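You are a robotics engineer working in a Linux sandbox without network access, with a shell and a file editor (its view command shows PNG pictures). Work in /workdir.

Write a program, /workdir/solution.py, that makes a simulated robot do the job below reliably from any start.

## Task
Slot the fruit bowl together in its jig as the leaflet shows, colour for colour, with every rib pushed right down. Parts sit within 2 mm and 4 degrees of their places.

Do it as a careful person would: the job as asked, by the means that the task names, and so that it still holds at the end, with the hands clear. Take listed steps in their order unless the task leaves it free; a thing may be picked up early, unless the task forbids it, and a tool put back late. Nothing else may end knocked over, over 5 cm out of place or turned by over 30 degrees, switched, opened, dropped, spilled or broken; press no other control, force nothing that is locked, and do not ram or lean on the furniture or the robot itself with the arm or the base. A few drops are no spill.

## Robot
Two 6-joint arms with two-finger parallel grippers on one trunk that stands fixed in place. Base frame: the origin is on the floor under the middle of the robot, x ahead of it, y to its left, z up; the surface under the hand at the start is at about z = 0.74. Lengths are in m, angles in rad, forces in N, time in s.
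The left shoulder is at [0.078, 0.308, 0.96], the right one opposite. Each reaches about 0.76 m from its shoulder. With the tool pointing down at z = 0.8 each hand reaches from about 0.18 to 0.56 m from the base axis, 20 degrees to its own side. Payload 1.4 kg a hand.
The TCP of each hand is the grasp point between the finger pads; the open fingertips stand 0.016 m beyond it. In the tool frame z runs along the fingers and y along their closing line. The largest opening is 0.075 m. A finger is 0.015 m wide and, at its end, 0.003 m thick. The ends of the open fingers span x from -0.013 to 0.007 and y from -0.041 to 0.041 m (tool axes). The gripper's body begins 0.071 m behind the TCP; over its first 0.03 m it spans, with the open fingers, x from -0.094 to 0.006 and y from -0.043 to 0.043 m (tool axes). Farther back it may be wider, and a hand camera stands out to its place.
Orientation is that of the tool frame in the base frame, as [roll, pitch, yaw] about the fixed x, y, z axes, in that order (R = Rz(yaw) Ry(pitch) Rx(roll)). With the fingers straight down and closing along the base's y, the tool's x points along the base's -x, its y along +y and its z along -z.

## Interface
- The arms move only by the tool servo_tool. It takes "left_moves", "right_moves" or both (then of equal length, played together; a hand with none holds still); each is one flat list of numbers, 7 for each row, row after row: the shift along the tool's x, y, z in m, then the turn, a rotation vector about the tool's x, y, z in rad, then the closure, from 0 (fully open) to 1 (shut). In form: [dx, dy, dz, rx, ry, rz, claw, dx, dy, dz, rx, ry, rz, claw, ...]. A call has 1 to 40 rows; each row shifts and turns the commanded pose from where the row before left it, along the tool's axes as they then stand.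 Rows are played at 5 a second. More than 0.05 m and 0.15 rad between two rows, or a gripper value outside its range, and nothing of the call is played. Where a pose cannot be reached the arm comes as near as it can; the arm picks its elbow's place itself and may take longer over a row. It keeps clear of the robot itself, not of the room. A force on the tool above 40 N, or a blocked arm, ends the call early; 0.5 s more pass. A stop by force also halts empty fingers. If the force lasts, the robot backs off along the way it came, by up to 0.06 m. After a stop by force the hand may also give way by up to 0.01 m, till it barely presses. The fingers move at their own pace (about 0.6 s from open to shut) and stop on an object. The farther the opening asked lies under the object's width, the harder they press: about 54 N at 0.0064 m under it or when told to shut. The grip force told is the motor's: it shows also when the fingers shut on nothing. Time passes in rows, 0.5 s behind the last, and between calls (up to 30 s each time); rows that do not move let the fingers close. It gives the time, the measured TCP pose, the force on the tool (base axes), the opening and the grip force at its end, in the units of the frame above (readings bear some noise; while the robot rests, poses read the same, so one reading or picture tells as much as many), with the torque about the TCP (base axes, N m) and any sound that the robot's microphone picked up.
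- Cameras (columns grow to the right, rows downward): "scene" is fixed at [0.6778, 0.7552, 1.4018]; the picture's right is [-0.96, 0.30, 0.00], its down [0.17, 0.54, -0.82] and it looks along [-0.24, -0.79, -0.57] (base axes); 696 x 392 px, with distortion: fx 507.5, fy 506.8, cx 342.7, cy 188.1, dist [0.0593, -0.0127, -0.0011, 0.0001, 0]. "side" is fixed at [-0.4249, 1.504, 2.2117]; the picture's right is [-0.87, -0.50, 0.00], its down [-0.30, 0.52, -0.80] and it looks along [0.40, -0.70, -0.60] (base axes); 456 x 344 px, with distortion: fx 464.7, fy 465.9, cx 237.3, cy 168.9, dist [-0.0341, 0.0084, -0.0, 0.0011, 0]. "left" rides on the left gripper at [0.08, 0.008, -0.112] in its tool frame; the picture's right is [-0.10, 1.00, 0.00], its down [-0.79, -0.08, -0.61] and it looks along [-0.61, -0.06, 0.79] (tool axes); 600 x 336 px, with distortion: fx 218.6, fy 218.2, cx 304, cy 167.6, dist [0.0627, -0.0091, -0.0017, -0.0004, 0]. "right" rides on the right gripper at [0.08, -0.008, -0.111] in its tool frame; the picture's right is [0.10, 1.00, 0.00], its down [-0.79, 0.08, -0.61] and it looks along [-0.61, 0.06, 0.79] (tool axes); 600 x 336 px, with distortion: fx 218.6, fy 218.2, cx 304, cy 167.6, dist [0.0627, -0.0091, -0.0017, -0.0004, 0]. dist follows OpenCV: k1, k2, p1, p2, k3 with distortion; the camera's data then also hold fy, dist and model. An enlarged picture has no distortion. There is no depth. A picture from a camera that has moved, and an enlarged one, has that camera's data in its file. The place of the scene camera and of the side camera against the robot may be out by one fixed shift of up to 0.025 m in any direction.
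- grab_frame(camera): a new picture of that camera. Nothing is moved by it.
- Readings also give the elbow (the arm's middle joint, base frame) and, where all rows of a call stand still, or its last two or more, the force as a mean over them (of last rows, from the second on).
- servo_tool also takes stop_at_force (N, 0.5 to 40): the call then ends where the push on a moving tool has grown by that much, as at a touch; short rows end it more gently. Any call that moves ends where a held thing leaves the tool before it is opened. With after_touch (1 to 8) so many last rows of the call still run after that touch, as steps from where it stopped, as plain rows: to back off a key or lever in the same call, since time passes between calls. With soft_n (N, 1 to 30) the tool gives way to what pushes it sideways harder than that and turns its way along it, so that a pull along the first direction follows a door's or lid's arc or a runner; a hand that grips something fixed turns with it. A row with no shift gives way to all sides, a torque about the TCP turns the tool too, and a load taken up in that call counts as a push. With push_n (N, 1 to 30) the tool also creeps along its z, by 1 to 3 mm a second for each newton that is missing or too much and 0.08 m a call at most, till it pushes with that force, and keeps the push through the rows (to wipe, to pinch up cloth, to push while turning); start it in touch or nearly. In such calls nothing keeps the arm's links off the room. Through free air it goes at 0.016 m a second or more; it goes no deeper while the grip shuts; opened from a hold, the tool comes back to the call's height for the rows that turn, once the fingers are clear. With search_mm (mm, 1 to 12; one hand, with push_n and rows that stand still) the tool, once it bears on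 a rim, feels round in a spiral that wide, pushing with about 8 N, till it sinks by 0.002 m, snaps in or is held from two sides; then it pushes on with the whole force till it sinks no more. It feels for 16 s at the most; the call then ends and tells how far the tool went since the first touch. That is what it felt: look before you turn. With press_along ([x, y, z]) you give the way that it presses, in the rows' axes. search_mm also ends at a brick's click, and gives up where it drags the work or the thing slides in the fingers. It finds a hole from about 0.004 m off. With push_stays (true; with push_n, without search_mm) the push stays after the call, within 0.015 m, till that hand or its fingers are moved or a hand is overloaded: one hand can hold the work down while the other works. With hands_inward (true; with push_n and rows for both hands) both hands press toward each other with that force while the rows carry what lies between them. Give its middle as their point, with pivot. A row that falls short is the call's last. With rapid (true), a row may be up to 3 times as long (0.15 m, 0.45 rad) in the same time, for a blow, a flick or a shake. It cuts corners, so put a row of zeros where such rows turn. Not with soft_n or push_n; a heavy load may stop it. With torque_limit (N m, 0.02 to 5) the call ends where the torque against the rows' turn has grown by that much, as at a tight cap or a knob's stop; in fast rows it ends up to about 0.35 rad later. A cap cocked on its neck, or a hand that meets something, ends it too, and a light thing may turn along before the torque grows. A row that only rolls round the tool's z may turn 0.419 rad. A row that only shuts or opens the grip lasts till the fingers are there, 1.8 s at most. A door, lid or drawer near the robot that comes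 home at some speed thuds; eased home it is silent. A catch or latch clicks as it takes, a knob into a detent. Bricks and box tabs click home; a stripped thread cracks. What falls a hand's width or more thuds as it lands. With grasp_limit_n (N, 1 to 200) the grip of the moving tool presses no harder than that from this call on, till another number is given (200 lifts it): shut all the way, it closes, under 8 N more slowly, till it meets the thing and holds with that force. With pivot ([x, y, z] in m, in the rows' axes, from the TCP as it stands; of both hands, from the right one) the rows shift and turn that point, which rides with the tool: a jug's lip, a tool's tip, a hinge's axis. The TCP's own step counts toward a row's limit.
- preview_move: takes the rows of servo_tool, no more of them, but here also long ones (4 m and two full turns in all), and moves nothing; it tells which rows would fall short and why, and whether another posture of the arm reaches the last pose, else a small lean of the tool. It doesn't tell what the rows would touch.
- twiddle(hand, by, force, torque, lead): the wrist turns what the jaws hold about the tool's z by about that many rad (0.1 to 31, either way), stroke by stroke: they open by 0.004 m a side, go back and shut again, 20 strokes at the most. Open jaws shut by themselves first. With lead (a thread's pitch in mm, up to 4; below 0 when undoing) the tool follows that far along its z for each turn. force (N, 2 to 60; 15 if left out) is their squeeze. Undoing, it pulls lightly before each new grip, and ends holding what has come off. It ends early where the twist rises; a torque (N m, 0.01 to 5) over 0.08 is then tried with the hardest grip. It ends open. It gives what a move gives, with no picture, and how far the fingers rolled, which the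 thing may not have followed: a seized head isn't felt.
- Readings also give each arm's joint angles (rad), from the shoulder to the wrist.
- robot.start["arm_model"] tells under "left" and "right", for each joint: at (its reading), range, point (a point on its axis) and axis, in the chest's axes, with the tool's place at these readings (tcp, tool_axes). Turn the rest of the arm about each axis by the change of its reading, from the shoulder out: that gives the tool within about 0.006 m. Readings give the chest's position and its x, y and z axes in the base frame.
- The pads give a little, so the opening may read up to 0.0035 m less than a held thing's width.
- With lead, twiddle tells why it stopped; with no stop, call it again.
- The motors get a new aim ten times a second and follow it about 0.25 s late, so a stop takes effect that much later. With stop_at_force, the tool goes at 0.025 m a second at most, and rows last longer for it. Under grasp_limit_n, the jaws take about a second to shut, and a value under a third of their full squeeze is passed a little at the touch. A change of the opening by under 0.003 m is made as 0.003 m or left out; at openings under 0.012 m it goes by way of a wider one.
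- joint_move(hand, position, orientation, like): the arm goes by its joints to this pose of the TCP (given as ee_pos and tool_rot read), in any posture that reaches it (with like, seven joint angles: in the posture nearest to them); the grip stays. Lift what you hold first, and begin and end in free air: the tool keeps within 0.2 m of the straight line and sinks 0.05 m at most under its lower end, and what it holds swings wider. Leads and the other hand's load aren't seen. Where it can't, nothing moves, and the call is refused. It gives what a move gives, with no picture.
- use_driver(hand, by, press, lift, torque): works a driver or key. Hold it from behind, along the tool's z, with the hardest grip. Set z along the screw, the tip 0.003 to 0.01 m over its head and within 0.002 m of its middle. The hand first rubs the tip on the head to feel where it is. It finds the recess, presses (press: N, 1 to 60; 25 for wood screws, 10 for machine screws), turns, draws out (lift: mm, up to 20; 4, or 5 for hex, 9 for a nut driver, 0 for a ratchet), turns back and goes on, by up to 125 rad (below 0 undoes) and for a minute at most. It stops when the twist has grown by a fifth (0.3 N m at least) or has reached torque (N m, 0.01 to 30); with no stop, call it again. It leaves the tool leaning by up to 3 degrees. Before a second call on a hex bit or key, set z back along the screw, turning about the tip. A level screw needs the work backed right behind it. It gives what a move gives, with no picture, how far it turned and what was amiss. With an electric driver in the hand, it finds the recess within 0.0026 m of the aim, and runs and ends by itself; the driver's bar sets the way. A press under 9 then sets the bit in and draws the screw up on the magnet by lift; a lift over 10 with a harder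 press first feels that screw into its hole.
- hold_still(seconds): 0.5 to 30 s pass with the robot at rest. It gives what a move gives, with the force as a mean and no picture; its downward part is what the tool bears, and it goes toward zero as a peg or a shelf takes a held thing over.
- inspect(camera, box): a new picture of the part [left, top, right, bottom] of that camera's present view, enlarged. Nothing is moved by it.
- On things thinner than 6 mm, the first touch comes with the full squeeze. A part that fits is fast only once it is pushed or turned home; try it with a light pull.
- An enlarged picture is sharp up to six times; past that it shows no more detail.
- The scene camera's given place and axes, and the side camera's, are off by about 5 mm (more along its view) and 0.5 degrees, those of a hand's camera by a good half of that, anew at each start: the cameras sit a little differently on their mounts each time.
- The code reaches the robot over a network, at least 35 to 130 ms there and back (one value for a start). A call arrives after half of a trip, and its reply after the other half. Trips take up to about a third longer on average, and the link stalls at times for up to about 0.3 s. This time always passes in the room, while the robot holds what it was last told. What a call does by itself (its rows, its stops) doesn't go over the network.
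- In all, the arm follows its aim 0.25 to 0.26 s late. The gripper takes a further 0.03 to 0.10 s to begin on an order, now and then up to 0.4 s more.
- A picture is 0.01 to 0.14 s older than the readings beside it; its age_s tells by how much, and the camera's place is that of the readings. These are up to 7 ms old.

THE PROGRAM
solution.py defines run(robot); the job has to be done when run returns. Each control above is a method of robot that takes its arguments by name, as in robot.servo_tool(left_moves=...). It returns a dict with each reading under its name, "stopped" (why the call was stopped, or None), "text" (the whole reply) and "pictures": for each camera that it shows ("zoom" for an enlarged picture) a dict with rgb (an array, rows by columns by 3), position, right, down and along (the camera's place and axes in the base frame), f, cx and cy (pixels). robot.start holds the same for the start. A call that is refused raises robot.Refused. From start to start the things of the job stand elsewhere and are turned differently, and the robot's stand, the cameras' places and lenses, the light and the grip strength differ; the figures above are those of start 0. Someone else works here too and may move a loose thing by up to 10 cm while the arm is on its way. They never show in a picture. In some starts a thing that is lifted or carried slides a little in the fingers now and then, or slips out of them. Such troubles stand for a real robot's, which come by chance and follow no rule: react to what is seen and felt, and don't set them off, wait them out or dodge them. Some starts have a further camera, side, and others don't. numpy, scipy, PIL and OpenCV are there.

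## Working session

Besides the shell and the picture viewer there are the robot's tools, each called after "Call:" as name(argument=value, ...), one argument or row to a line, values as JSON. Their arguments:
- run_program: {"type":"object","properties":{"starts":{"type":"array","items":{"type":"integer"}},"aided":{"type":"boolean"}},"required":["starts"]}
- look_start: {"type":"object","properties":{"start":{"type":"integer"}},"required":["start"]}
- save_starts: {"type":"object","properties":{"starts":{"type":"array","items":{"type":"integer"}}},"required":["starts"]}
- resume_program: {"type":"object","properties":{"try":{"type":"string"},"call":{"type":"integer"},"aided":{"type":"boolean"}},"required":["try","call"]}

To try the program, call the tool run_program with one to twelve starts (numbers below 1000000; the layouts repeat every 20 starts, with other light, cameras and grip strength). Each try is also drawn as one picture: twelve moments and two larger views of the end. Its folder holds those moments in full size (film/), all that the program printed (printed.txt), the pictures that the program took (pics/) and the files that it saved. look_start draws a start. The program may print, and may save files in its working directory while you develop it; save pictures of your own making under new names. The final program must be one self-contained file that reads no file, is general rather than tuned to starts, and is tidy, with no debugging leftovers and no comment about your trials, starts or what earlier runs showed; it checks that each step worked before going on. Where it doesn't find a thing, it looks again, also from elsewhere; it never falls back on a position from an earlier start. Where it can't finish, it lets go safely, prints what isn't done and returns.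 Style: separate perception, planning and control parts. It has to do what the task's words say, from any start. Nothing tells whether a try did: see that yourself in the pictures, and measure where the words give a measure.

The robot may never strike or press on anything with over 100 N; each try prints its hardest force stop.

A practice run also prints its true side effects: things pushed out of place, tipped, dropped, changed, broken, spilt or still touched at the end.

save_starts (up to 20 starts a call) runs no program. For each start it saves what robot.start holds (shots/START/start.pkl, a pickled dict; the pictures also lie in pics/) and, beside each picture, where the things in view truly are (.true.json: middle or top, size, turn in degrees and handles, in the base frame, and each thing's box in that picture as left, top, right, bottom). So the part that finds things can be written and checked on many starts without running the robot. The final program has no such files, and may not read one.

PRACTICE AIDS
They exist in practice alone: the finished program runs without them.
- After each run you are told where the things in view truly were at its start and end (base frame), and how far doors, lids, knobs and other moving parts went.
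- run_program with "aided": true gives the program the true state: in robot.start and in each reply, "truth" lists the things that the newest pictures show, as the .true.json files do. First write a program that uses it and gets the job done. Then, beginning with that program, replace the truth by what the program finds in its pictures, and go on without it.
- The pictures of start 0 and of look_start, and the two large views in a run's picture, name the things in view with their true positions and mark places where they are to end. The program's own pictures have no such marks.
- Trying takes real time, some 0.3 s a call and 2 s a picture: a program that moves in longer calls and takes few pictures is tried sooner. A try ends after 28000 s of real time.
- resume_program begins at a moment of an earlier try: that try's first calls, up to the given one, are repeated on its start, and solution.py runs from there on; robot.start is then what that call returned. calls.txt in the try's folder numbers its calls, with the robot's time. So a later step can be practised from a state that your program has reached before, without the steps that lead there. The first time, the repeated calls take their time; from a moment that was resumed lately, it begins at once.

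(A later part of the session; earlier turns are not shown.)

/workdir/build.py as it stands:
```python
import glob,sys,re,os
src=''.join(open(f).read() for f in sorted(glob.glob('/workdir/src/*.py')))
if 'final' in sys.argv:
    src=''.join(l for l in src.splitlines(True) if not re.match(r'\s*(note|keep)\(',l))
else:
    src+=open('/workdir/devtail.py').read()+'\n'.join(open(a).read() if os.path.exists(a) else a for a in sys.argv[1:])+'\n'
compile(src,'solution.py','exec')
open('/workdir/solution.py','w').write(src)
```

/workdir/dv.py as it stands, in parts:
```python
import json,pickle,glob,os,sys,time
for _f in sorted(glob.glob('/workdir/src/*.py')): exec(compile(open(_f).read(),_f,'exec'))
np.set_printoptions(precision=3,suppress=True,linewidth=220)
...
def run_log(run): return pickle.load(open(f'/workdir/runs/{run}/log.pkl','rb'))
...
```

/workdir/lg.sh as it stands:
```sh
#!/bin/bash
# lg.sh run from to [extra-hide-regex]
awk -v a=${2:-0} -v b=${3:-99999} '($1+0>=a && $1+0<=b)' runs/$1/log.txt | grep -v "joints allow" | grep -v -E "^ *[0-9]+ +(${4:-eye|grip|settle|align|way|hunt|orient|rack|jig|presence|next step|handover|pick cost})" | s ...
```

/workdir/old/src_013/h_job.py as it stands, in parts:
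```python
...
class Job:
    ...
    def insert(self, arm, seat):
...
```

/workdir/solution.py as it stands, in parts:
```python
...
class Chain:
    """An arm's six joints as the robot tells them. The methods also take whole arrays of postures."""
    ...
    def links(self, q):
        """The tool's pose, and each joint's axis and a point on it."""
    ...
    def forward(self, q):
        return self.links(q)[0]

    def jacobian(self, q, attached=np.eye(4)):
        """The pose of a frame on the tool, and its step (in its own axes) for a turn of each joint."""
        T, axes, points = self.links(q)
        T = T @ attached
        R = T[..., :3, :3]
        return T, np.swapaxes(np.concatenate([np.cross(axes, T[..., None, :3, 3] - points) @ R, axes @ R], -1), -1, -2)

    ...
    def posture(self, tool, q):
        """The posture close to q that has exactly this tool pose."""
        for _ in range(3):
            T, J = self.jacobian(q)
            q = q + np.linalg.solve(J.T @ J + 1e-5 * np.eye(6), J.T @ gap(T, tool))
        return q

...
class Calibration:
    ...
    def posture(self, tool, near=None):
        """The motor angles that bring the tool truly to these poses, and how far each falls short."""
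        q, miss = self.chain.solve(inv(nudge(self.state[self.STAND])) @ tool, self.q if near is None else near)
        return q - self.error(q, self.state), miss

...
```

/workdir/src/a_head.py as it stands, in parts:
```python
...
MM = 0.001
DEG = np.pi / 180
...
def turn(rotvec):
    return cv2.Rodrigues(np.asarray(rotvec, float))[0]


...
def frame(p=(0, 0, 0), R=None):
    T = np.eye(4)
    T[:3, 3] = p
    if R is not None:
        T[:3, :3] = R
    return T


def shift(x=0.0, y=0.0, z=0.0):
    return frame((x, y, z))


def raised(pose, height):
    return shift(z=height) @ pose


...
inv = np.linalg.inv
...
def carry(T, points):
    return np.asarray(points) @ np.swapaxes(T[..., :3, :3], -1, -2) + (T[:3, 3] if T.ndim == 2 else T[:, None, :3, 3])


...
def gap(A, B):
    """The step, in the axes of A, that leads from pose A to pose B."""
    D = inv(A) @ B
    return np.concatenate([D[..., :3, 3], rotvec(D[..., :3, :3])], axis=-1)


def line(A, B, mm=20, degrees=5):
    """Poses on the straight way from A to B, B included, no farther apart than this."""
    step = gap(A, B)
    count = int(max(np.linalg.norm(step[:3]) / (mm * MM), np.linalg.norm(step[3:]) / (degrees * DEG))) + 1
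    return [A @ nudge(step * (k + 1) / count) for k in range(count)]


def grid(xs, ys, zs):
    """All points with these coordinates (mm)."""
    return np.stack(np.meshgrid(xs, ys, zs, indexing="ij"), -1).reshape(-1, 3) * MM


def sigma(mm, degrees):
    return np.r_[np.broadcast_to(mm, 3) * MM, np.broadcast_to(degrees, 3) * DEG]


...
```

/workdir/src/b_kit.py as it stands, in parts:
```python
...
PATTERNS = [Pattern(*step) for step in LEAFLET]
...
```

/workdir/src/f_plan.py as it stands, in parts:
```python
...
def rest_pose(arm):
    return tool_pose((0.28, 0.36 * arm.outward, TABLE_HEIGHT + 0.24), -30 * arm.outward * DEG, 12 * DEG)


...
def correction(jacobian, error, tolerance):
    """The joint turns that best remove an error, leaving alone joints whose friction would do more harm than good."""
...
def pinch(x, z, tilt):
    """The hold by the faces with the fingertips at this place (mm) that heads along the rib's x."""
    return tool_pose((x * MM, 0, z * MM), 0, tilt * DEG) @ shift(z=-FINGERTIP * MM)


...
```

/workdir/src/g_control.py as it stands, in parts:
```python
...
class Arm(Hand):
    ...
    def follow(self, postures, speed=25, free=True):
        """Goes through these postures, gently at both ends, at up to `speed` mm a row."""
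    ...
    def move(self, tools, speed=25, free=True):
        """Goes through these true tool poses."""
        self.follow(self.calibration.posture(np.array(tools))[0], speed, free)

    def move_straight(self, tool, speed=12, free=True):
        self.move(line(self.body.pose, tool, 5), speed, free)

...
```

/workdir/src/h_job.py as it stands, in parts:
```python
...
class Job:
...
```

```bash
cd /workdir && cat > /tmp/drift.py <<'E'
import sys;sys.path.insert(0,'/workdir')
from dv import *
np.set_printoptions(precision=1,suppress=True,linewidth=220,floatmode='fixed')
import matplotlib;matplotlib.use('Agg');import matplotlib.pyplot as plt
runs=sys.argv[1:];fig,ax=plt.subplots(len(runs),2,figsize=(16,2.6*len(runs)))
for r,run in enumerate(runs):
    st,log=run_log(run)
    for c,side in enumerate(('left','right')):
        ch=Chain(st,side);P=[e for e in log if e['tag']=='play' and e['side']==side]
        d=np.array([gap(ch.forward(e['q']),ch.forward(e['aim']))/sigma(1,1) for e in P]);calls=[e['call'] for e in P]
        for k in range(3): ax[r,c].plot(calls,d[:,k],'.',ms=3)
        for k in range(3,6): ax[r,c].plot(calls,np.convolve(d[:,k],np.ones(15)/15,'same')*10,'-',lw=1)
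        for l in open(f'runs/{run}/log.txt'):
            if 'TROUBLE' in l: ax[r,c].axvline(int(l.split()[0]),c='r' if 'line' in l else 'k',lw=.6)
        ax[r,c].set_ylim(-25,25);ax[r,c].set_title(run+side,fontsize=8);ax[r,c].grid()
plt.tight_layout();plt.savefig('/tmp/drift.png',dpi=80)
E
python3 /tmp/drift.py 021_start124 021_start126 021_start129 021_start121 2>&1 | tail -3
```

```text
    import matplotlib;matplotlib.use('Agg');import matplotlib.pyplot as plt
    ^^^^^^^^^^^^^^^^^
ModuleNotFoundError: No module named 'matplotlib'
```

```bash
cd /workdir && cat > /tmp/drift.py <<'E'
import sys;sys.path.insert(0,'/workdir')
from dv import *
runs=sys.argv[1:];W,Hh=760,200;im=np.full((Hh*len(runs),2*W,3),255,np.uint8)
for r,run in enumerate(runs):
    st,log=run_log(run);N=log[-1]['call']
    for c,side in enumerate(('left','right')):
        ch=Chain(st,side);P=[e for e in log if e['tag']=='play' and e['side']==side]
        d=np.array([gap(ch.forward(e['q']),ch.forward(e['aim']))/sigma(1,1) for e in P]);calls=np.array([e['call'] for e in P])
        px=lambda x,y:(int(c*W+x/N*(W-10)),int(r*Hh+Hh/2-np.clip(y,-24,24)*4))
        for y in(-20,-10,0,10,20): cv2.line(im,px(0,y),px(N,y),(200,200,200) if y else (0,0,0))
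        for l in open(f'runs/{run}/log.txt'):
            if 'TROUBLE' in l: x=int(l.split()[0]);cv2.line(im,px(x,-24),px(x,24),(0,160,255) if 'line' in l else (0,0,0))
        for k,col in enumerate([(0,0,255),(0,160,0),(255,0,0)]):
            for x,y in zip(calls,d[:,k]): cv2.circle(im,px(x,y),1,col,-1)
        cv2.putText(im,run+side,px(0,20),0,.4,(0,0,0))
cv2.imwrite('/tmp/drift.png',im)
E
python3 /tmp/drift.py 021_start124 021_start126 021_start129 021_start121 021_start133 2>&1 | tail -3
```

```text
(no output)
```

View /tmp/drift.png

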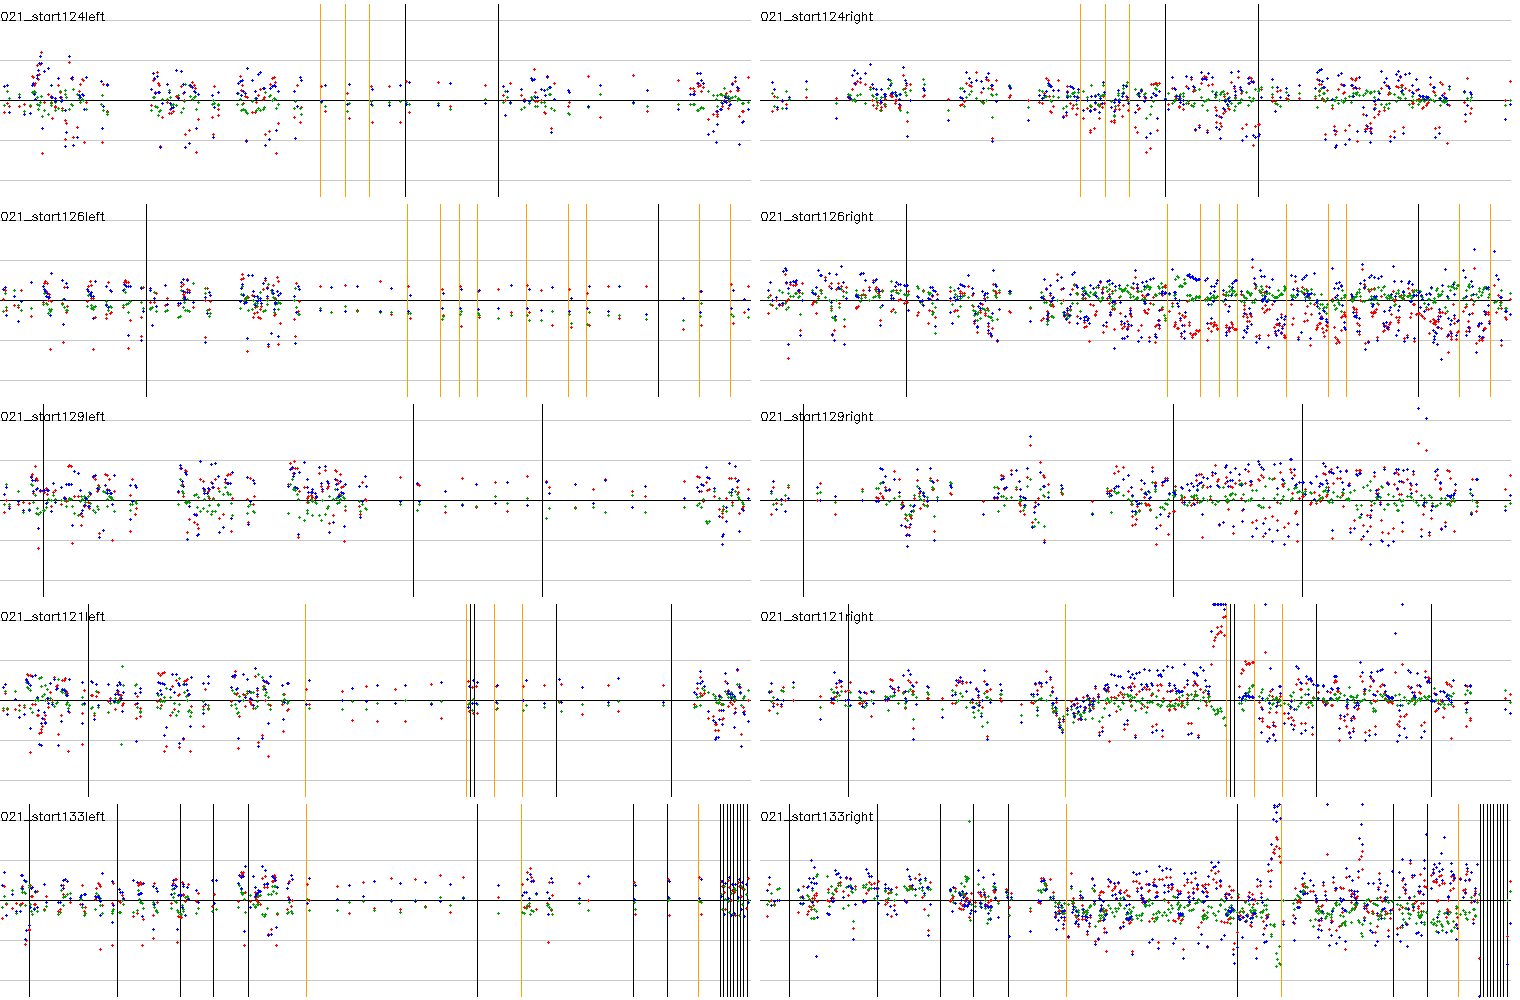

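```bash
cd /workdir && cat > /tmp/pl2.py <<'E'
import sys;sys.path.insert(0,'/workdir')
from dv import *
np.set_printoptions(precision=1,suppress=True,linewidth=220,floatmode='fixed')
run,a,b,side=sys.argv[1],int(sys.argv[2]),int(sys.argv[3]),sys.argv[4]
st,log=run_log(run);ch=Chain(st,side)
P=[e for e in log if e['tag']=='play' and e['side']==side]
for p,e in zip(P,P[1:]):
    if a<=e['call']<=b:
        A,Q=ch.forward(e['aim']),ch.forward(e['q'])
        print(e['call'],'daim',(A-ch.forward(p['aim']))[:3,3]/MM,'dq',(Q-ch.forward(p['q']))[:3,3]/MM,'lead',(A-Q)[:3,3]/MM,'ang',(np.array(e['angles'])[ch.used]*1000).round().astype(int),'F',np.array(e['F']).round().astype(int))
print(ch.low,ch.high)
E
python3 /tmp/pl2.py 021_start124 362 418 right | sed 's/  */ /g'; ls runs/021_start124 | head -5; sed -n '372,374p' runs/021_start124/calls.txt | cut -c1-600
```

```text
363 daim [155.0 -17.5 -63.8] dq [154.4 -13.1 -58.8] lead [-0.4 -1.4 -5.4] ang [ 166 1161 686 960 780 -1229] F [-4 1 0]
369 daim [ 2.3 0.5 -19.0] dq [ 0.3 -0.2 -30.4] lead [ 1.6 -0.7 6.1] ang [ 162 1175 785 840 766 -1229] F [4 1 0]
372 daim [ 1.9 1.5 11.5] dq [ 2.3 0.6 12.4] lead [1.2 0.2 5.1] ang [ 162 1168 752 871 768 -1229] F [-3 0 0]
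373 daim [ 4.4 -0.8 -2.5] dq [6.3 0.1 6.5] lead [-0.7 -0.7 -3.9] ang [ 162 1175 716 880 771 -1230] F [-5 1 0]
374 daim [-6.9 -1.1 -8.5] dq [ -6.7 -1.0 -10.3] lead [-0.9 -0.8 -2.1] ang [ 166 1182 733 887 780 -1230] F [-5 0 0]
377 daim [2.2 4.0 3.6] dq [1.8 0.1 3.3] lead [-0.5 3.1 -1.7] ang [ 164 1178 730 885 775 -1230] F [-10 0 -1]
380 daim [-4.3 0.4 1.1] dq [-3.4 -0.3 -0.0] lead [-1.3 3.8 -0.7] ang [ 162 1180 724 908 773 -1232] F [-10 -1 0]
381 daim [4.9 1.1 2.7] dq [4.9 1.6 3.1] lead [-1.4 3.3 -1.0] ang [ 164 1187 703 899 768 -1232] F [-8 -1 0]
382 daim [-4.3 -4.6 -2.8] dq [-4.0 -1.5 -2.5] lead [-1.7 0.2 -1.3] ang [ 164 1189 702 922 771 -1236] F [1 0 0]
385 daim [4.3 3.5 3.0] dq [ 1.6 1.5 -1.2] lead [1.0 2.3 2.9] ang [ 166 1190 709 904 771 -1234] F [-3 -1 0]
386 daim [ 1.2 -0.1 -0.8] dq [3.0 0.3 1.1] lead [-0.8 1.9 1.0] ang [ 164 1192 703 894 771 -1232] F [5 0 1]
387 daim [-4.3 -0.9 -1.7] dq [-3.7 -0.6 1.7] lead [-1.5 1.6 -2.4] ang [ 164 1194 689 927 771 -1234] F [1 0 0]
393 daim [ 0.9 -1.4 16.0] dq [ 2.0 -1.0 8.6] lead [-2.6 1.2 4.9] ang [ 162 1171 705 915 768 -1234] F [0 0 0]
398 daim [ 0.4 -0.2 -15.6] dq [ -1.4 -0.3 -12.3] lead [-0.7 1.3 1.6] ang [ 162 1175 744 876 771 -1230] F [7 1 0]
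401 daim [2.4 2.5 0.5] dq [ 0.9 0.9 -5.5] lead [0.7 3.0 7.6] ang [ 162 1176 764 846 771 -1230] F [5 0 0]
402 daim [-1.0 0.2 7.1] dq [-1.2 0.1 6.6] lead [1.0 3.0 8.1] ang [ 164 1171 745 876 771 -1230] F [-3 0 0]
403 daim [ 2.7 -0.3 -2.7] dq [7.2 0.8 5.2] lead [-3.5 2.0 0.2] ang [ 164 1183 707 878 771 -1230] F [8 0 1]
406 daim [-5.5 -0.3 -2.6] dq [-11.1 -1.2 -9.5] lead [2.1 2.8 7.1] ang [ 162 1183 738 895 764 -1232] F [-7 0 0]
407 daim [ 5.4 -1.6 3.6] dq [6.8 0.2 8.3] lead [0.6 1.0 2.4] ang [ 162 1185 705 901 770 -1234] F [-3 0 0]
408 daim [-4.1 -0.4 -1.9] dq [-2.4 -0.6 0.4] lead [-1.1 1.2 0.0] ang [ 162 1183 703 916 770 -1234] F [5 0 1]
411 daim [3.3 0.8 0.8] dq [1.0 0.2 0.6] lead [1.2 1.8 0.2] ang [ 162 1183 702 911 770 -1234] F [0 1 0]
412 daim [-2.1 -0.4 -7.5] dq [ -2.1 0.8 -13.0] lead [1.3 0.6 5.7] ang [ 164 1190 738 874 768 -1234] F [3 1 0]
413 daim [1.0 0.8 9.2] dq [ 3.1 0.2 14.4] lead [-0.8 1.2 0.5] ang [ 162 1182 703 904 768 -1229] F [-4 0 1]
416 daim [ -1.8 -1.9 -12.3] dq [ -1.5 -1.5 -13.7] lead [-1.1 0.8 1.9] ang [ 162 1189 738 871 775 -1234] F [ 5 1 -1]
417 daim [ 1.2 2.8 11.8] dq [ 3.1 0.7 17.7] lead [-3.0 3.0 -4.0] ang [ 162 1183 684 922 773 -1241] F [4 0 0]
418 daim [ -2.3 -1.3 -10.2] dq [ -4.2 -0.4 -13.5] lead [-1.1 2.1 -0.7] ang [ 162 1190 717 897 771 -1237] F [3 0 1]
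[-2.6 -1.5 0.5 -1.5 0.1 -2.0] [3.0 2.0 3.0 1.5 3.1 2.0]
calls.txt
film
film.png
log.pkl
log.txt
372 509.1 s servo_tool
373 510.1 s servo_tool
374 511.2 s servo_tool
```

```bash
cd /workdir && ./lg.sh 021_start126 430 560 | cut -c1-140; python3 /tmp/pl2.py 021_start126 440 560 right | sed 's/  */ /g' | cut -c1-150
```

```text
 431 CHECK long maple rib [ 0.1 0.2 0.2 -0.0 -0.1 0.0] sup [86.0 74.0 84.0 90.0 77.0] z [0.11, 0.03, 0.17, 0.04, 0.22]
 431 PICK long maple rib left [-102.0 0.0 42.6] [0.5, 0.0, -0.87] 20 0 tool [0.5, -0.05, -0.87]
 445 grasp left [-0.8 -0.8 0.4 0.0 -0.2 0.1] width 6 6
 446 HAND OVER right [17.0 -0.0 28.4] [-80.0 0.0 105.0 11.8 -11.8 -89.4]
 470 grasp right [-0.3 -1.6 0.5 0.3 -0.2 -0.4] width 6 6
 474 SET IN lean 8.0 [ 14.0 112.3 85.1 88.3 104.4 -131.3]
 505 down 0 low 3 [-0.2 1.1 2.3 4.4 -0.1 -0.0]
 510 CHECK long maple rib [ 0.7 0.0 -0.0 0.7 -0.3 0.3] sup [81.0 79.0 89.0 72.0 81.0 55.0] z [-0.0 0.1 0.0 0.1 -0.0 -0.0]
 510 PICK short walnut rib right [-102.0 0.0 43.3] [0.42, 0.0, -0.91] 20 0 tool [0.42, -0.03, -0.91]
 525 grasp right [ 0.6 -0.1 1.4 0.0 -0.5 0.1] width 6 6
 526 SET IN lean 0.0 [ 49.0 45.2 189.5 42.7 184.8 52.1]
 546 down 0 low 0 [-0.3 -0.2 0.1 -0.3 -0.0 -0.2]
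 551 CHECK short walnut rib [-0.3 -0.2 0.2 -0.1 -0.0 -0.2] sup [87.0 70.0 86.0 83.0 86.0 84.0 66.0] z [0.3 0.2 0.4 0.2 0.4 0.1 0.2]
 551 PICK short padauk rib right [-34.0 0.0 19.6] [0.26, 0.0, -0.97] 20 0 tool [0.26, -0.02, -0.97]
450 daim [ 63.5 124.5 -20.3] dq [ 63.3 119.1 -17.4] lead [2.1 4.4 2.7] ang [ 110 -400 2290 654 1243 -482] F [ 2 -1 1]
453 daim [0.0 0.0 0.0] dq [-0.3 1.2 0.1] lead [2.4 3.2 2.6] ang [ 110 -400 2290 654 1236 -482] F [1 0 0]
455 daim [106.8 66.7 -46.0] dq [107.7 67.0 -39.4] lead [ 1.5 2.9 -4.0] ang [ 202 194 1899 672 995 -1360] F [1 0 2]
458 daim [ 5.8 -5.2 -22.7] dq [ 5.8 -1.5 -23.1] lead [ 1.5 -0.9 -3.5] ang [ 197 237 1941 585 1002 -1356] F [0 0 2]
459 daim [3.4 0.5 9.7] dq [ 1.0 -0.5 0.0] lead [3.9 0.1 6.2] ang [ 197 234 1946 572 1005 -1356] F [2 1 0]
460 daim [-0.2 0.8 1.8] dq [-0.5 0.1 -0.1] lead [4.3 0.8 8.1] ang [ 197 236 1946 576 1005 -1354] F [ 0 0 -1]
461 daim [0.5 0.7 0.9] dq [ 1.3 -0.0 2.6] lead [3.5 1.5 6.4] ang [ 197 236 1934 588 1004 -1356] F [-3 0 -2]
464 daim [ 1.1 0.3 -34.7] dq [ 2.6 0.6 -25.0] lead [ 2.0 1.2 -3.3] ang [ 195 288 1974 503 997 -1354] F [0 0 1]
465 daim [3.7 0.9 3.0] dq [4.1 0.8 0.4] lead [ 1.6 1.3 -0.7] ang [ 194 290 1976 478 997 -1342] F [-3 0 1]
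466 daim [ 0.3 -0.1 4.3] dq [-1.9 0.2 1.4] lead [3.7 1.0 2.2] ang [ 195 290 1965 503 997 -1353] F [-3 0 -1]
467 daim [ 2.2 0.8 -0.0] dq [2.0 0.6 0.7] lead [4.0 1.2 1.5] ang [ 197 290 1965 494 997 -1358] F [0 0 0]
470 daim [0.0 0.0 0.0] dq [ 0.0 -0.5 -0.2] lead [4.0 1.7 1.7] ang [ 195 290 1965 496 997 -1363] F [-2 0 0]
476 daim [158.7 -10.5 -59.0] dq [161.6 -6.1 -49.9] lead [ 1.1 -2.8 -7.4] ang [ 143 1084 799 976 1049 -1306] F [2 0 0]
482 daim [ -1.0 1.9 -23.9] dq [ -1.8 -1.6 -25.4] lead [ 1.9 0.8 -5.9] ang [ 140 1108 853 911 1047 -1316] F [-2 0 0]
485 daim [5.6 1.2 3.1] dq [ 3.9 0.7 -1.1] lead [ 3.6 1.3 -1.8] ang [ 140 1110 855 892 1045 -1314] F [-2 0 0]
486 daim [-1.8 0.2 6.8] dq [-1.2 -0.1 -0.3] lead [2.9 1.6 5.3] ang [ 141 1110 855 895 1045 -1314] F [-4 -1 0]
487 daim [-1.3 0.1 0.6] dq [-1.5 0.9 0.1] lead [3.2 0.8 5.8] ang [ 143 1110 855 901 1045 -1314] F [-2 0 1]
490 daim [0.6 0.6 1.8] dq [-0.1 0.5 0.3] lead [3.8 0.9 7.3] ang [ 143 1110 855 902 1045 -1314] F [0 0 0]
491 daim [ 0.1 0.7 -2.3] dq [0.4 0.1 0.6] lead [3.5 1.5 4.3] ang [ 143 1110 853 902 1045 -1314] F [ 2 0 -1]
492 daim [1.4 0.6 0.5] dq [0.8 1.1 0.1] lead [4.1 1.0 4.7] ang [ 145 1110 852 899 1045 -1314] F [-5 -1 0]
495 daim [-0.6 0.4 2.5] dq [ 0.2 -1.1 0.3] lead [3.3 2.5 6.9] ang [ 143 1110 852 901 1045 -1314] F [-1 0 0]
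496 daim [-1.5 -0.3 -0.2] dq [-0.6 1.2 3.8] lead [2.4 1.0 2.9] ang [ 145 1110 834 920 1045 -1309] F [2 0 0]
497 daim [ 3.5 0.9 -1.8] dq [ 1.8 -0.8 0.2] lead [4.1 2.7 0.9] ang [ 145 1112 834 913 1045 -1312] F [0 0 0]
500 daim [ -1.7 -2.2 -14.9] dq [ 0.4 -0.6 -7.4] lead [ 2.1 1.2 -6.6] ang [ 143 1119 846 892 1047 -1314] F [0 0 0]
503 daim [ -2.9 -1.3 -14.7] dq [ 2.0 -0.7 -13.1] lead [-2.8 0.6 -8.2] ang [ 138 1269 595 1061 1033 -1314] F [4 0 0]
506 daim [ 1.7 -0.3 4.0] dq [ 0.1 -0.4 -0.3] lead [-1.2 0.7 -3.9] ang [ 136 1271 590 1063 1033 -1314] F [1 0 1]
507 daim [0.0 0.0 0.0] dq [-0.1 0.2 -0.2] lead [-1.1 0.5 -3.7] ang [ 136 1272 590 1065 1033 -1314] F [0 0 0]
508 daim [-2.0 -0.7 30.2] dq [-3.6 -0.6 19.3] lead [0.5 0.4 7.2] ang [ 136 1269 518 1155 1030 -1316] F [ 1 0 -1]
513 daim [0.0 0.0 0.0] dq [-2.1 -0.7 0.6] lead [2.6 1.1 6.6] ang [ 134 1269 513 1169 1030 -1316] F [-1 -1 0]
515 daim [-214.3 -207.3 25.6] dq [-211.5 -206.4 35.5] lead [-0.2 0.2 -3.3] ang [-236 225 2147 374 1548 -141] F [-1 1 1]
517 daim [ 1.0 2.1 -19.5] dq [ 0.6 0.2 -21.6] lead [ 0.2 2.1 -1.2] ang [-223 272 2189 279 1571 -134] F [ 2 -1 0]
518 daim [4.8 2.5 8.8] dq [0.5 2.2 0.3] lead [4.5 2.4 7.3] ang [-218 272 2189 276 1567 -134] F [ 3 -1 -2]
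519 daim [2.5 0.8 5.3] dq [3.3 0.3 6.5] lead [3.7 3.0 6.1] ang [-218 251 2190 274 1562 -133] F [2 0 0]
521 daim [ -6.3 -1.2 -36.3] dq [ -3.0 -0.1 -28.5] lead [ 0.4 1.9 -1.8] ang [-216 328 2227 178 1571 -131] F [0 1 2]
522 daim [ 5.6 -1.6 7.8] dq [ 1.5 -1.2 -0.2] lead [4.5 1.5 6.2] ang [-220 326 2231 164 1571 -133] F [-1 1 -1]
523 daim [-0.9 -0.5 3.1] dq [ 0.9 -0.4 2.6] lead [2.7 1.4 6.7] ang [-220 319 2231 166 1571 -131] F [ 1 0 -2]
525 daim [0.0 0.0 0.0] dq [0.3 0.2 0.8] lead [2.4 1.2 5.9] ang [-218 316 2231 166 1571 -131] F [2 0 0]
526 daim [ 2.3 -0.1 29.4] dq [-2.5 0.5 25.9] lead [7.2 0.6 9.4] ang [-220 251 2182 297 1569 -131] F [ 0 0 -2]
528 daim [ 21.6 249.1 35.0] dq [ 26.1 248.3 47.2] lead [ 2.7 1.4 -2.8] ang [ 489 370 1803 614 1840 522] F [0 1 0]
533 daim [ 0.2 -0.4 -20.6] dq [ 0.4 -0.1 -21.4] lead [ 2.5 1.1 -2.1] ang [ 494 400 1857 525 1852 520] F [1 0 1]
536 daim [3.7 1.2 2.2] dq [ 2.2 1.1 -0.4] lead [4.0 1.2 0.6] ang [ 494 400 1861 508 1854 522] F [-1 -1 0]
537 daim [ 0.7 -0.4 0.4] dq [ 0.5 -0.8 0.3] lead [4.2 1.6 0.6] ang [ 496 400 1861 508 1864 525] F [ 0 -1 0]
538 daim [-1.2 3.5 -0.3] dq [-0.1 2.2 -0.1] lead [3.2 2.9 0.4] ang [ 497 400 1861 504 1857 527] F [1 0 1]
541 daim [ -3.9 -4.2 -27.5] dq [ 0.5 -1.6 -22.3] lead [-1.2 0.4 -4.8] ang [ 494 443 1895 431 1855 525] F [0 0 3]
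544 daim [ -1.1 0.5 -28.4] dq [ -0.3 1.3 -27.2] lead [-2.0 -0.4 -6.0] ang [ 496 504 1929 344 1854 527] F [0 0 2]
547 daim [ 1.3 -0.0 2.9] dq [ 0.7 -0.9 -0.2] lead [-1.5 0.4 -2.9] ang [ 492 504 1929 344 1854 527] F [-1 -1 3]
548 daim [0.0 0.0 0.0] dq [-0.9 -0.2 -0.4] lead [-0.6 0.6 -2.5] ang [ 494 504 1930 344 1854 527] F [0 0 0]
549 daim [ 3.6 1.4 42.9] dq [-1.7 -1.1 31.3] lead [4.8 3.1 9.1] ang [ 492 438 1883 464 1854 525] F [-1 1 -2]
554 daim [0.0 0.0 0.0] dq [1.0 0.1 1.3] lead [3.8 3.0 7.8] ang [ 492 436 1881 464 1854 525] F [ 1 0 -2]
556 daim [ 24.1 -384.2 -24.0] dq [ 27.1 -383.1 -11.6] lead [ 0.8 1.9 -4.6] ang [-485 728 1431 754 1515 -396] F [ 2 -1 1]
558 daim [ -0.8 1.0 -22.0] dq [ -0.0 -0.6 -21.3] lead [-0.0 3.6 -5.3] ang [-480 761 1466 686 1536 -387] F [-1 -1 1]
559 daim [4.6 2.3 2.4] dq [ 3.2 3.4 -2.0] lead [ 1.4 2.5 -0.8] ang [-469 761 1473 670 1534 -387] F [ 3 -2 0]
560 daim [-0.1 -2.6 5.3] dq [-1.8 0.0 0.1] lead [ 3.1 -0.1 4.3] ang [-469 761 1473 677 1539 -387] F [-3 1 -1]
[-2.6 -1.5 0.5 -1.5 0.1 -2.0] [3.0 2.0 3.0 1.5 3.1 2.0]
```

```bash
cd /workdir && sed -i 's|d=np.array(\[gap(ch.forward(e\[.q.\]),ch.forward(e\[.aim.\]))/sigma(1,1) for e in P\])|d=np.array([(ch.forward(e["aim"])-ch.forward(e["q"]))[:3,3]/MM for e in P])|; s/for k,col in enumerate(\[(0,0,255),(0,160,0),(255,0,0)\])/for k,col in enumerate([(0,0,255),(0,160,0)])/; s/np.clip(y,-24,24)\*4/np.clip(y,-12,12)*8/; s/(-20,-10,0,10,20)/(-10,-5,0,5,10)/' /tmp/drift.py && python3 /tmp/drift.py 021_start124 021_start126 021_start129 021_start121 021_start133
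```

```text
(no output)
```

View /tmp/drift.png

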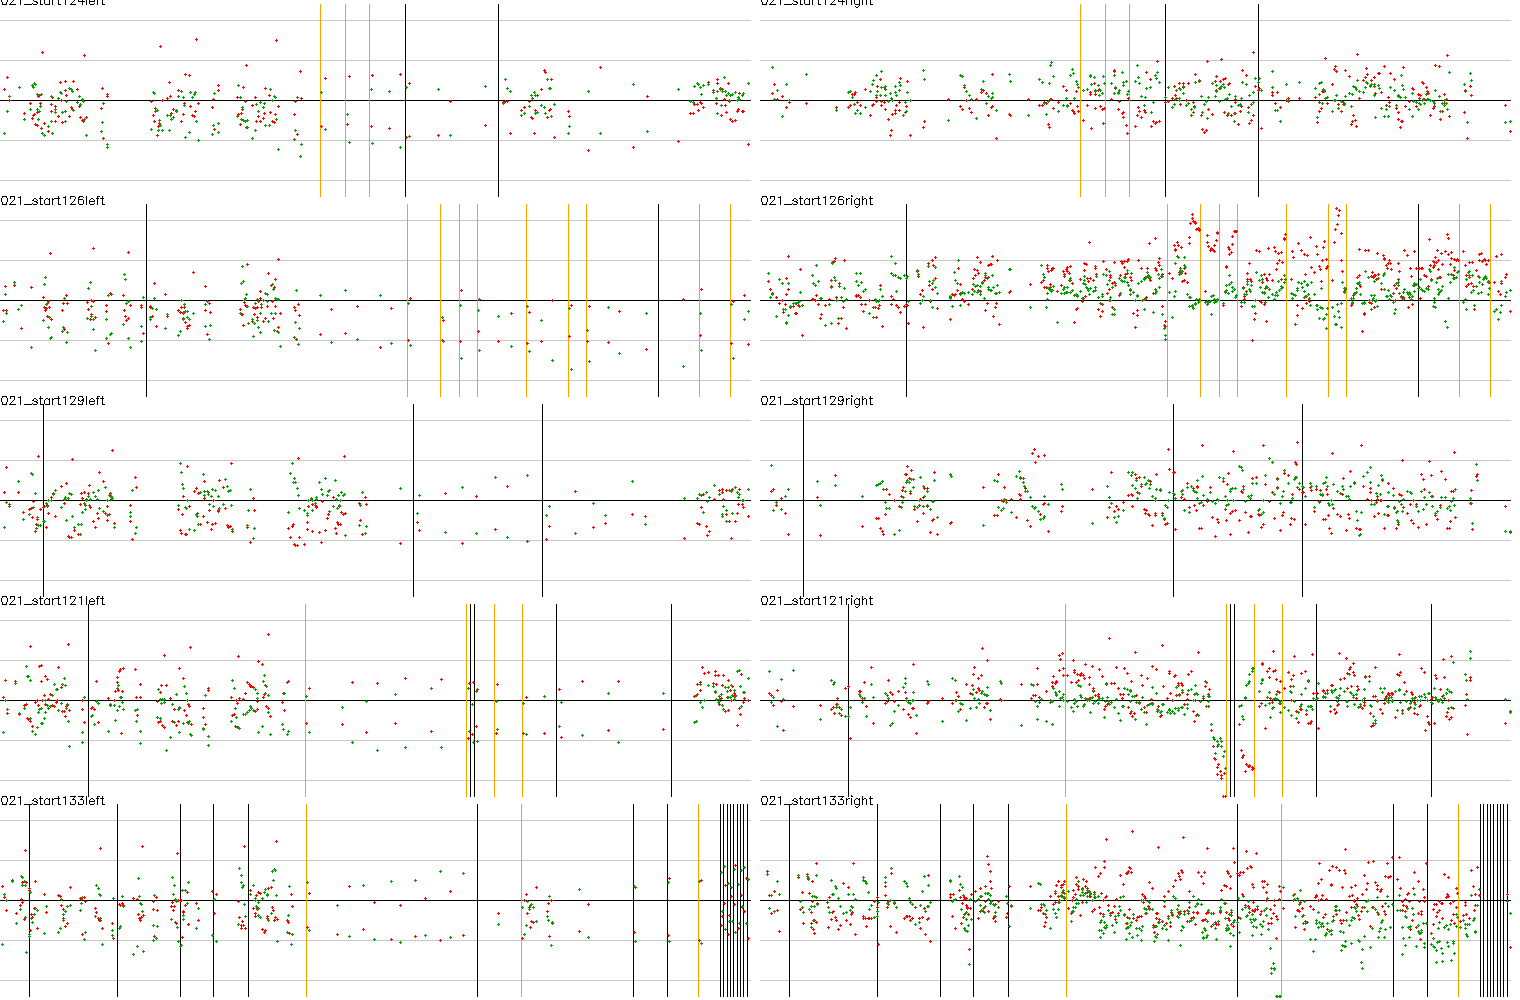

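```bash
cd /workdir && cat > /tmp/meet.py <<'E'
import sys;sys.path.insert(0,'/workdir')
from dv import *
np.set_printoptions(precision=0,suppress=True,linewidth=220,floatmode='fixed')
def conf(run,call):
    st,log=run_log(run);out={}
    for side in('left','right'):
        ch=Chain(st,side);e=[e for e in log if e['tag']=='play' and e['side']==side and e['call']<=call][-1]
        T,ax,pt=ch.links(e['q']);out[side]=(T,pt)
    return out
def parts(T,pt):
    d={f'L{k}':np.linspace(pt[k],pt[k+1],20) for k in range(1,5)}
    d['hand']=carry(T,np.linspace((-.044,0,-.205),(-.044,0,-.06),15));d['cam']=carry(T,[(0.088,0,-.122)]);d['tip']=carry(T,np.linspace((0,0,0.016),(-.03,0,-.06),8))
    return d
def show(run,call):
    c=conf(run,call);A,B=parts(*c['left']),parts(*c['right'])
    D=sorted((np.linalg.norm(a[:,None]-b,axis=2).min()/MM,i,j) for i,a in A.items() for j,b in B.items())
    print(run,call,' '.join('%s-%s %.0f'%(i,j,d) for d,i,j in D[:5]))
if __name__=='__main__':
    for run,call in [(120,412),(123,515),(124,492),(127,699),(128,801),(126,649),(126,700),(126,730),(126,760),(126,840),(126,905),(126,1115),(124,385),(121,444),(133,530),(129,500),(129,600),(129,700)]: show(f'021_start{run}',call)
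    st,_=run_log('021_start126');ch=Chain(st,'right');T,ax,pt=ch.links(ch.rest);print(carry(inv(T),pt)/MM, np.linalg.norm(np.diff(pt,axis=0),axis=1)/MM)
E
python3 /tmp/meet.py; ./lg.sh 021_start126 650 800 | cut -c1-140
```

```text
021_start120 412 hand-L3 116 hand-L4 116 tip-L3 127 tip-L4 127 tip-hand 135
021_start123 515 hand-L3 127 hand-L4 127 tip-L3 138 tip-L4 138 tip-hand 139
021_start124 492 hand-L3 123 hand-L4 123 tip-tip 132 tip-L3 134 tip-L4 134
021_start127 699 hand-hand 106 hand-L3 114 tip-hand 115 hand-L4 117 tip-cam 120
021_start128 801 hand-L3 125 hand-L4 125 tip-L3 130 tip-L4 130 tip-hand 146
021_start126 649 hand-L4 119 hand-hand 120 hand-L3 122 tip-tip 123 tip-hand 129
021_start126 700 tip-cam 122 hand-hand 122 hand-L3 128 hand-L2 129 tip-hand 132
021_start126 730 hand-L3 146 hand-L4 146 hand-hand 148 tip-L4 153 tip-L3 153
021_start126 760 tip-cam 121 tip-tip 136 hand-cam 136 hand-hand 136 hand-L4 141
021_start126 840 tip-cam 126 hand-cam 131 hand-hand 139 tip-tip 141 hand-L4 142
021_start126 905 tip-cam 131 hand-hand 131 hand-L4 132 hand-L3 136 tip-tip 140
021_start126 1115 tip-cam 127 hand-hand 141 hand-L4 144 hand-L3 144 tip-hand 154
021_start124 385 tip-tip 200 tip-hand 201 hand-hand 228 hand-tip 240 tip-L4 251
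021_start121 444 tip-hand 180 tip-tip 191 tip-L4 220 hand-hand 222 hand-tip 235
021_start133 530 tip-hand 190 tip-tip 197 hand-hand 213 hand-tip 226 tip-L4 235
021_start129 500 L1-cam 574 L1-L2 587 L2-L2 587 L1-L1 588 L2-L1 588
021_start129 600 tip-tip 121 hand-L4 123 hand-L3 124 tip-hand 125 hand-hand 126
021_start129 700 tip-cam 104 hand-hand 141 hand-cam 144 hand-L3 153 tip-hand 154
[[ 131.  225.   66.]
 [ 119.  208.   25.]
 [ 114.  197. -238.]
 [ -43.   -1. -240.]
 [ -69.  -31. -166.]
 [ -44.   -0. -131.]] [ 46. 264. 252.  84.  53.]
 651 TROUBLE the short padauk rib does not come into line with its slots
 653 SET IN lean 0.0 [ 43.7 88.7 122.2 81.5 174.1 49.0]
 705 TROUBLE the short padauk rib does not come into line with its slots
 707 SET IN lean 0.0 [ 43.4 88.6 122.4 81.1 174.0 49.3]
 734 TROUBLE the short padauk rib does not come into line with its slots
 736 SET IN lean 0.0 [ 43.6 88.2 123.0 80.5 174.3 49.5]
 763 TROUBLE the short padauk rib does not come into line with its slots
 765 SET IN lean 0.0 [ 43.7 87.8 123.8 79.9 174.3 49.5]
 790 down 1 low 1 [-0.2 -0.3 0.8 -0.4 -0.4 -0.1]
 795 CHECK short padauk rib [-0.1 -0.2 0.3 0.2 0.1 -0.1] sup [86.0 67.0 85.0 81.0 84.0 83.0 65.0 85.0 71.0] z [0.3 0.2 0.4 0.3 0.4 0.2 0.4 0
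 795 PICK short oak rib right [ 0.0 0.0 24.6] [0.26, 0.0, -0.97] 20 0 tool [0.26, -0.03, -0.97]
```

```bash
cd /workdir && for s in 121 133; do c=$(grep "maple rib does not come into line" runs/021_start$s/log.txt | head -1 | awk '{print $1}'); ./lg.sh 021_start$s $((c-32)) $((c+2)) 'way|hunt|eye|grip|settle' 170; python3 /tmp/pl2.py 021_start$s $((c-22)) $c right | sed 's/  */ /g' | cut -c1-130 | head -14; done
```

```text
 416 next step 6.3 right [51.1 -0.0 30.8]
 416 SET IN lean 4.0 [ 12.7 114.2 81.7 90.0 91.1 -133.6]
 426 align [ 1.3 -1.8 -1.5 -0.3 -0.7 -0.1]
 431 align [ 0.1 0.2 -6.5 0.3 -0.3 0.1]
 436 align [ 0.6 -3.0 -6.7 -0.7 -0.4 -0.2]
 441 align [ 0.2 -2.1 -4.6 -0.3 -0.3 0.1]
 446 align [ 0.1 -2.3 -3.3 -0.2 -0.2 0.1]
 446 TROUBLE the long maple rib does not come into line with its slots
 448 next step 6.5 right [50.8 0.4 29.8]
 448 SET IN lean 4.0 [ 12.7 114.5 81.5 89.9 90.6 -134.4]
424 daim [ 0.1 2.2 -21.6] dq [ 1.2 -0.3 -21.8] lead [-0.0 -0.3 -7.7] ang [ 126 1131 792 941 916 -1346] F [ 4 1 -1]
427 daim [3.1 2.7 4.4] dq [ 1.4 2.6 -0.7] lead [ 1.7 -0.2 -2.6] ang [ 127 1131 801 922 906 -1344] F [4 0 0]
428 daim [-1.9 -3.3 -1.2] dq [-2.4 -0.5 -2.9] lead [ 2.2 -3.1 -0.9] ang [ 129 1133 806 927 915 -1346] F [-6 0 1]
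429 daim [2.9 4.5 2.0] dq [ 2.2 0.0 -1.9] lead [2.9 1.4 3.0] ang [ 127 1133 815 906 911 -1344] F [-4 -1 0]
432 daim [-2.3 -0.7 5.3] dq [-1.5 -0.2 4.6] lead [2.1 1.0 3.7] ang [ 127 1131 798 934 909 -1344] F [-6 0 0]
433 daim [ 3.8 -0.0 -1.3] dq [3.8 0.3 1.9] lead [2.1 0.6 0.5] ang [ 127 1131 794 920 909 -1344] F [3 0 0]
434 daim [-5.0 -0.9 -1.9] dq [-5.1 -0.9 -6.9] lead [2.3 0.6 5.5] ang [ 127 1133 815 918 909 -1339] F [-3 0 0]
437 daim [2.7 0.5 8.1] dq [1.3 0.1 4.6] lead [3.6 1.0 9.0] ang [ 127 1131 801 930 909 -1340] F [-2 0 0]
438 daim [ 2.3 -0.2 -4.2] dq [ 0.3 1.6 -4.5] lead [ 5.6 -0.8 9.3] ang [ 129 1131 819 906 909 -1344] F [-6 0 0]
439 daim [-1.2 0.5 4.0] dq [-0.6 -0.6 3.1] lead [ 5.1 0.2 10.1] ang [ 129 1129 810 922 909 -1344] F [4 1 0]
442 daim [-0.1 0.3 2.3] dq [-0.9 0.2 0.4] lead [ 5.8 0.4 12.0] ang [ 129 1129 808 927 909 -1346] F [-1 0 0]
443 daim [ 2.6 0.4 -5.3] dq [ 5.3 0.8 -0.2] lead [ 3.1 -0.1 6.9] ang [ 129 1129 812 897 909 -1344] F [5 0 1]
444 daim [-4.2 -0.5 1.2] dq [-5.0 -1.3 0.3] lead [4.0 0.7 7.8] ang [ 127 1129 806 927 909 -1344] F [-5 1 -1]
[-2.6 -1.5 0.5 -1.5 0.1 -2.0] [3.0 2.0 3.0 1.5 3.1 2.0]
 516 next step 5.9 right [50.6 -0.0 29.5]
 516 SET IN lean 4.0 [ 12.9 111.8 87.2 84.6 88.8 -135.7]
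 526 align [-0.9 -0.9 -5.7 -0.3 0.2 -0.4]
 531 align [ 0.4 -1.4 -5.9 -0.2 -0.2 0.0]
 536 align [ 0.4 -0.9 -6.7 -0.1 -0.2 -0.1]
 541 align [-0.2 1.7 -6.3 0.4 0.0 -0.1]
 546 align [-1.1 5.9 -2.5 1.1 0.1 -0.1]
 546 TROUBLE the long maple rib does not come into line with its slots
 548 next step 6.1 right [50.1 -0.1 28.8]
 548 SET IN lean 4.0 [ 12.7 111.5 87.9 83.8 88.5 -136.1]
524 daim [ 1.5 -0.7 -19.7] dq [ 2.6 -3.1 -22.0] lead [-0.6 -1.2 -1.6] ang [ 122 1114 857 866 881 -1349] F [-5 0 0]
527 daim [ 2.7 -1.6 8.5] dq [ 1.3 -1.0 2.3] lead [ 0.9 -1.7 4.6] ang [ 122 1117 838 883 890 -1360] F [6 0 0]
528 daim [-2.2 3.7 -1.7] dq [-1.1 0.8 -2.2] lead [-0.3 1.1 5.1] ang [ 122 1119 845 878 885 -1361] F [-4 -1 0]
529 daim [ 1.3 -2.6 3.6] dq [-0.8 0.7 0.4] lead [ 1.8 -2.2 8.3] ang [ 124 1117 846 880 885 -1361] F [-3 0 0]
532 daim [ 0.2 1.5 -0.0] dq [-0.3 0.5 2.2] lead [ 2.3 -1.2 6.1] ang [ 126 1117 840 890 885 -1361] F [-3 0 0]
533 daim [ 3.2 1.6 -2.0] dq [5.1 0.7 1.8] lead [ 0.5 -0.3 2.3] ang [ 126 1117 836 869 885 -1356] F [3 1 0]
534 daim [-5.4 -0.2 -2.8] dq [-4.9 -0.2 -4.9] lead [-0.1 -0.3 4.4] ang [ 126 1117 850 873 887 -1360] F [-3 0 0]
537 daim [2.1 0.7 5.5] dq [0.3 0.0 3.3] lead [1.8 0.4 6.6] ang [ 126 1115 840 887 887 -1358] F [4 0 0]
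538 daim [-0.4 0.2 -3.4] dq [-0.2 -0.0 0.7] lead [1.5 0.6 2.5] ang [ 126 1115 836 890 887 -1361] F [-4 0 -1]
539 daim [ 2.2 0.5 -0.6] dq [ 2.7 0.6 -2.7] lead [1.0 0.5 4.6] ang [ 127 1117 848 864 887 -1358] F [6 0 0]
542 daim [-1.8 -0.1 4.6] dq [-2.8 -0.9 -0.4] lead [2.0 1.2 9.6] ang [ 126 1115 848 878 887 -1358] F [-6 -1 1]
543 daim [ 0.7 -0.1 1.3] dq [0.3 0.4 3.8] lead [2.4 0.8 7.1] ang [ 126 1115 836 890 887 -1360] F [-3 0 0]
544 daim [ 3.8 0.6 -2.4] dq [5.9 1.1 0.7] lead [0.2 0.3 4.0] ang [ 127 1115 838 862 887 -1360] F [7 1 0]
[-2.6 -1.5 0.5 -1.5 0.1 -2.0] [3.0 2.0 3.0 1.5 3.1 2.0]
```

```bash
cd /workdir && cat > exp/ramp.py <<'E'
def _settle(self,attached,goal,tolerance,tries,rows,still):
    for n in range(tries):
        error = gap(self.body.pose @ attached, goal)
        if (np.abs(error) < 1.15*tolerance).all(): return n
        turns = correction(self.chain.jacobian(self.q, attached)[1], error, tolerance)
        sense = np.where(np.abs(turns) > 4e-4, np.sign(turns), 0)
        play = self.calibration.play + sense * self.calibration.BACKLASH
        lead = np.clip(sense * (self.aim - self.q), np.abs(self.lag[(sense > 0).astype(int), range(6)]), 3 * self.LAG)
        aim = np.where(sense == 0, (self.q + self.lag.mean(0) + self.aim) / 2, self.q + turns + play + sense * lead)
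        pace=np.arange(1,rows+1)/rows
        if rows>2: pace=pace**2*(3-2*pace)
        self.play([self.aim+(aim-self.aim)*p for p in pace]+[aim]*still)
    return tries
def _run(robot):
    job=Job(robot);arm=job.arms[1];rng=np.random.default_rng(1)
    arm.move(line(arm.body.pose,rest_pose(arm)))
    p=PATTERNS[2];res={}
    for name,q,hold in (('far',[.13,1.14,.82,.90,.88,-1.30],pinch(51,31,45)),('mid',[.44,.88,1.22,.82,1.74,.5],pinch(-34,18,15))):
        tool=raised(arm.calibration.tool(np.array(q)),0.05);att=inv(hold)
        if name=='far': att=inv(tool)@frame(tool[:3,3]+(0,-0.03,-0.045),turn(Z*-96*DEG))
        else: att=inv(tool)@frame(tool[:3,3]+(0.035,0,-0.035),turn(Z*-6*DEG))
        q1=arm.calibration.posture(raised(tool,0.03),np.array(q))[0];arm.follow(np.linspace(arm.q,q1,30))
        for k in range(8):
            off=shift(*rng.normal(0,1.2,3)*MM)
            for v in ((2,0,2.5),(5,0,2.5),(2,0,5),(5,0,5),(3,2,5)):
                arm.move_straight(raised(tool,0.022),15);arm.move_straight(tool,8)
                res.setdefault((name,v),[]).append(_settle(arm,att,off@tool@att,sigma((0.7,0.6,v[2]),(1.2,0.8,0.3)),10,*v[:2]))
    for k,v in res.items(): print(k,v,'%.1f'%np.mean(v))
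    print((arm.lag*1e3).round().tolist())
E
python3 build.py exp/ramp.py
```

```text
(no output)
```

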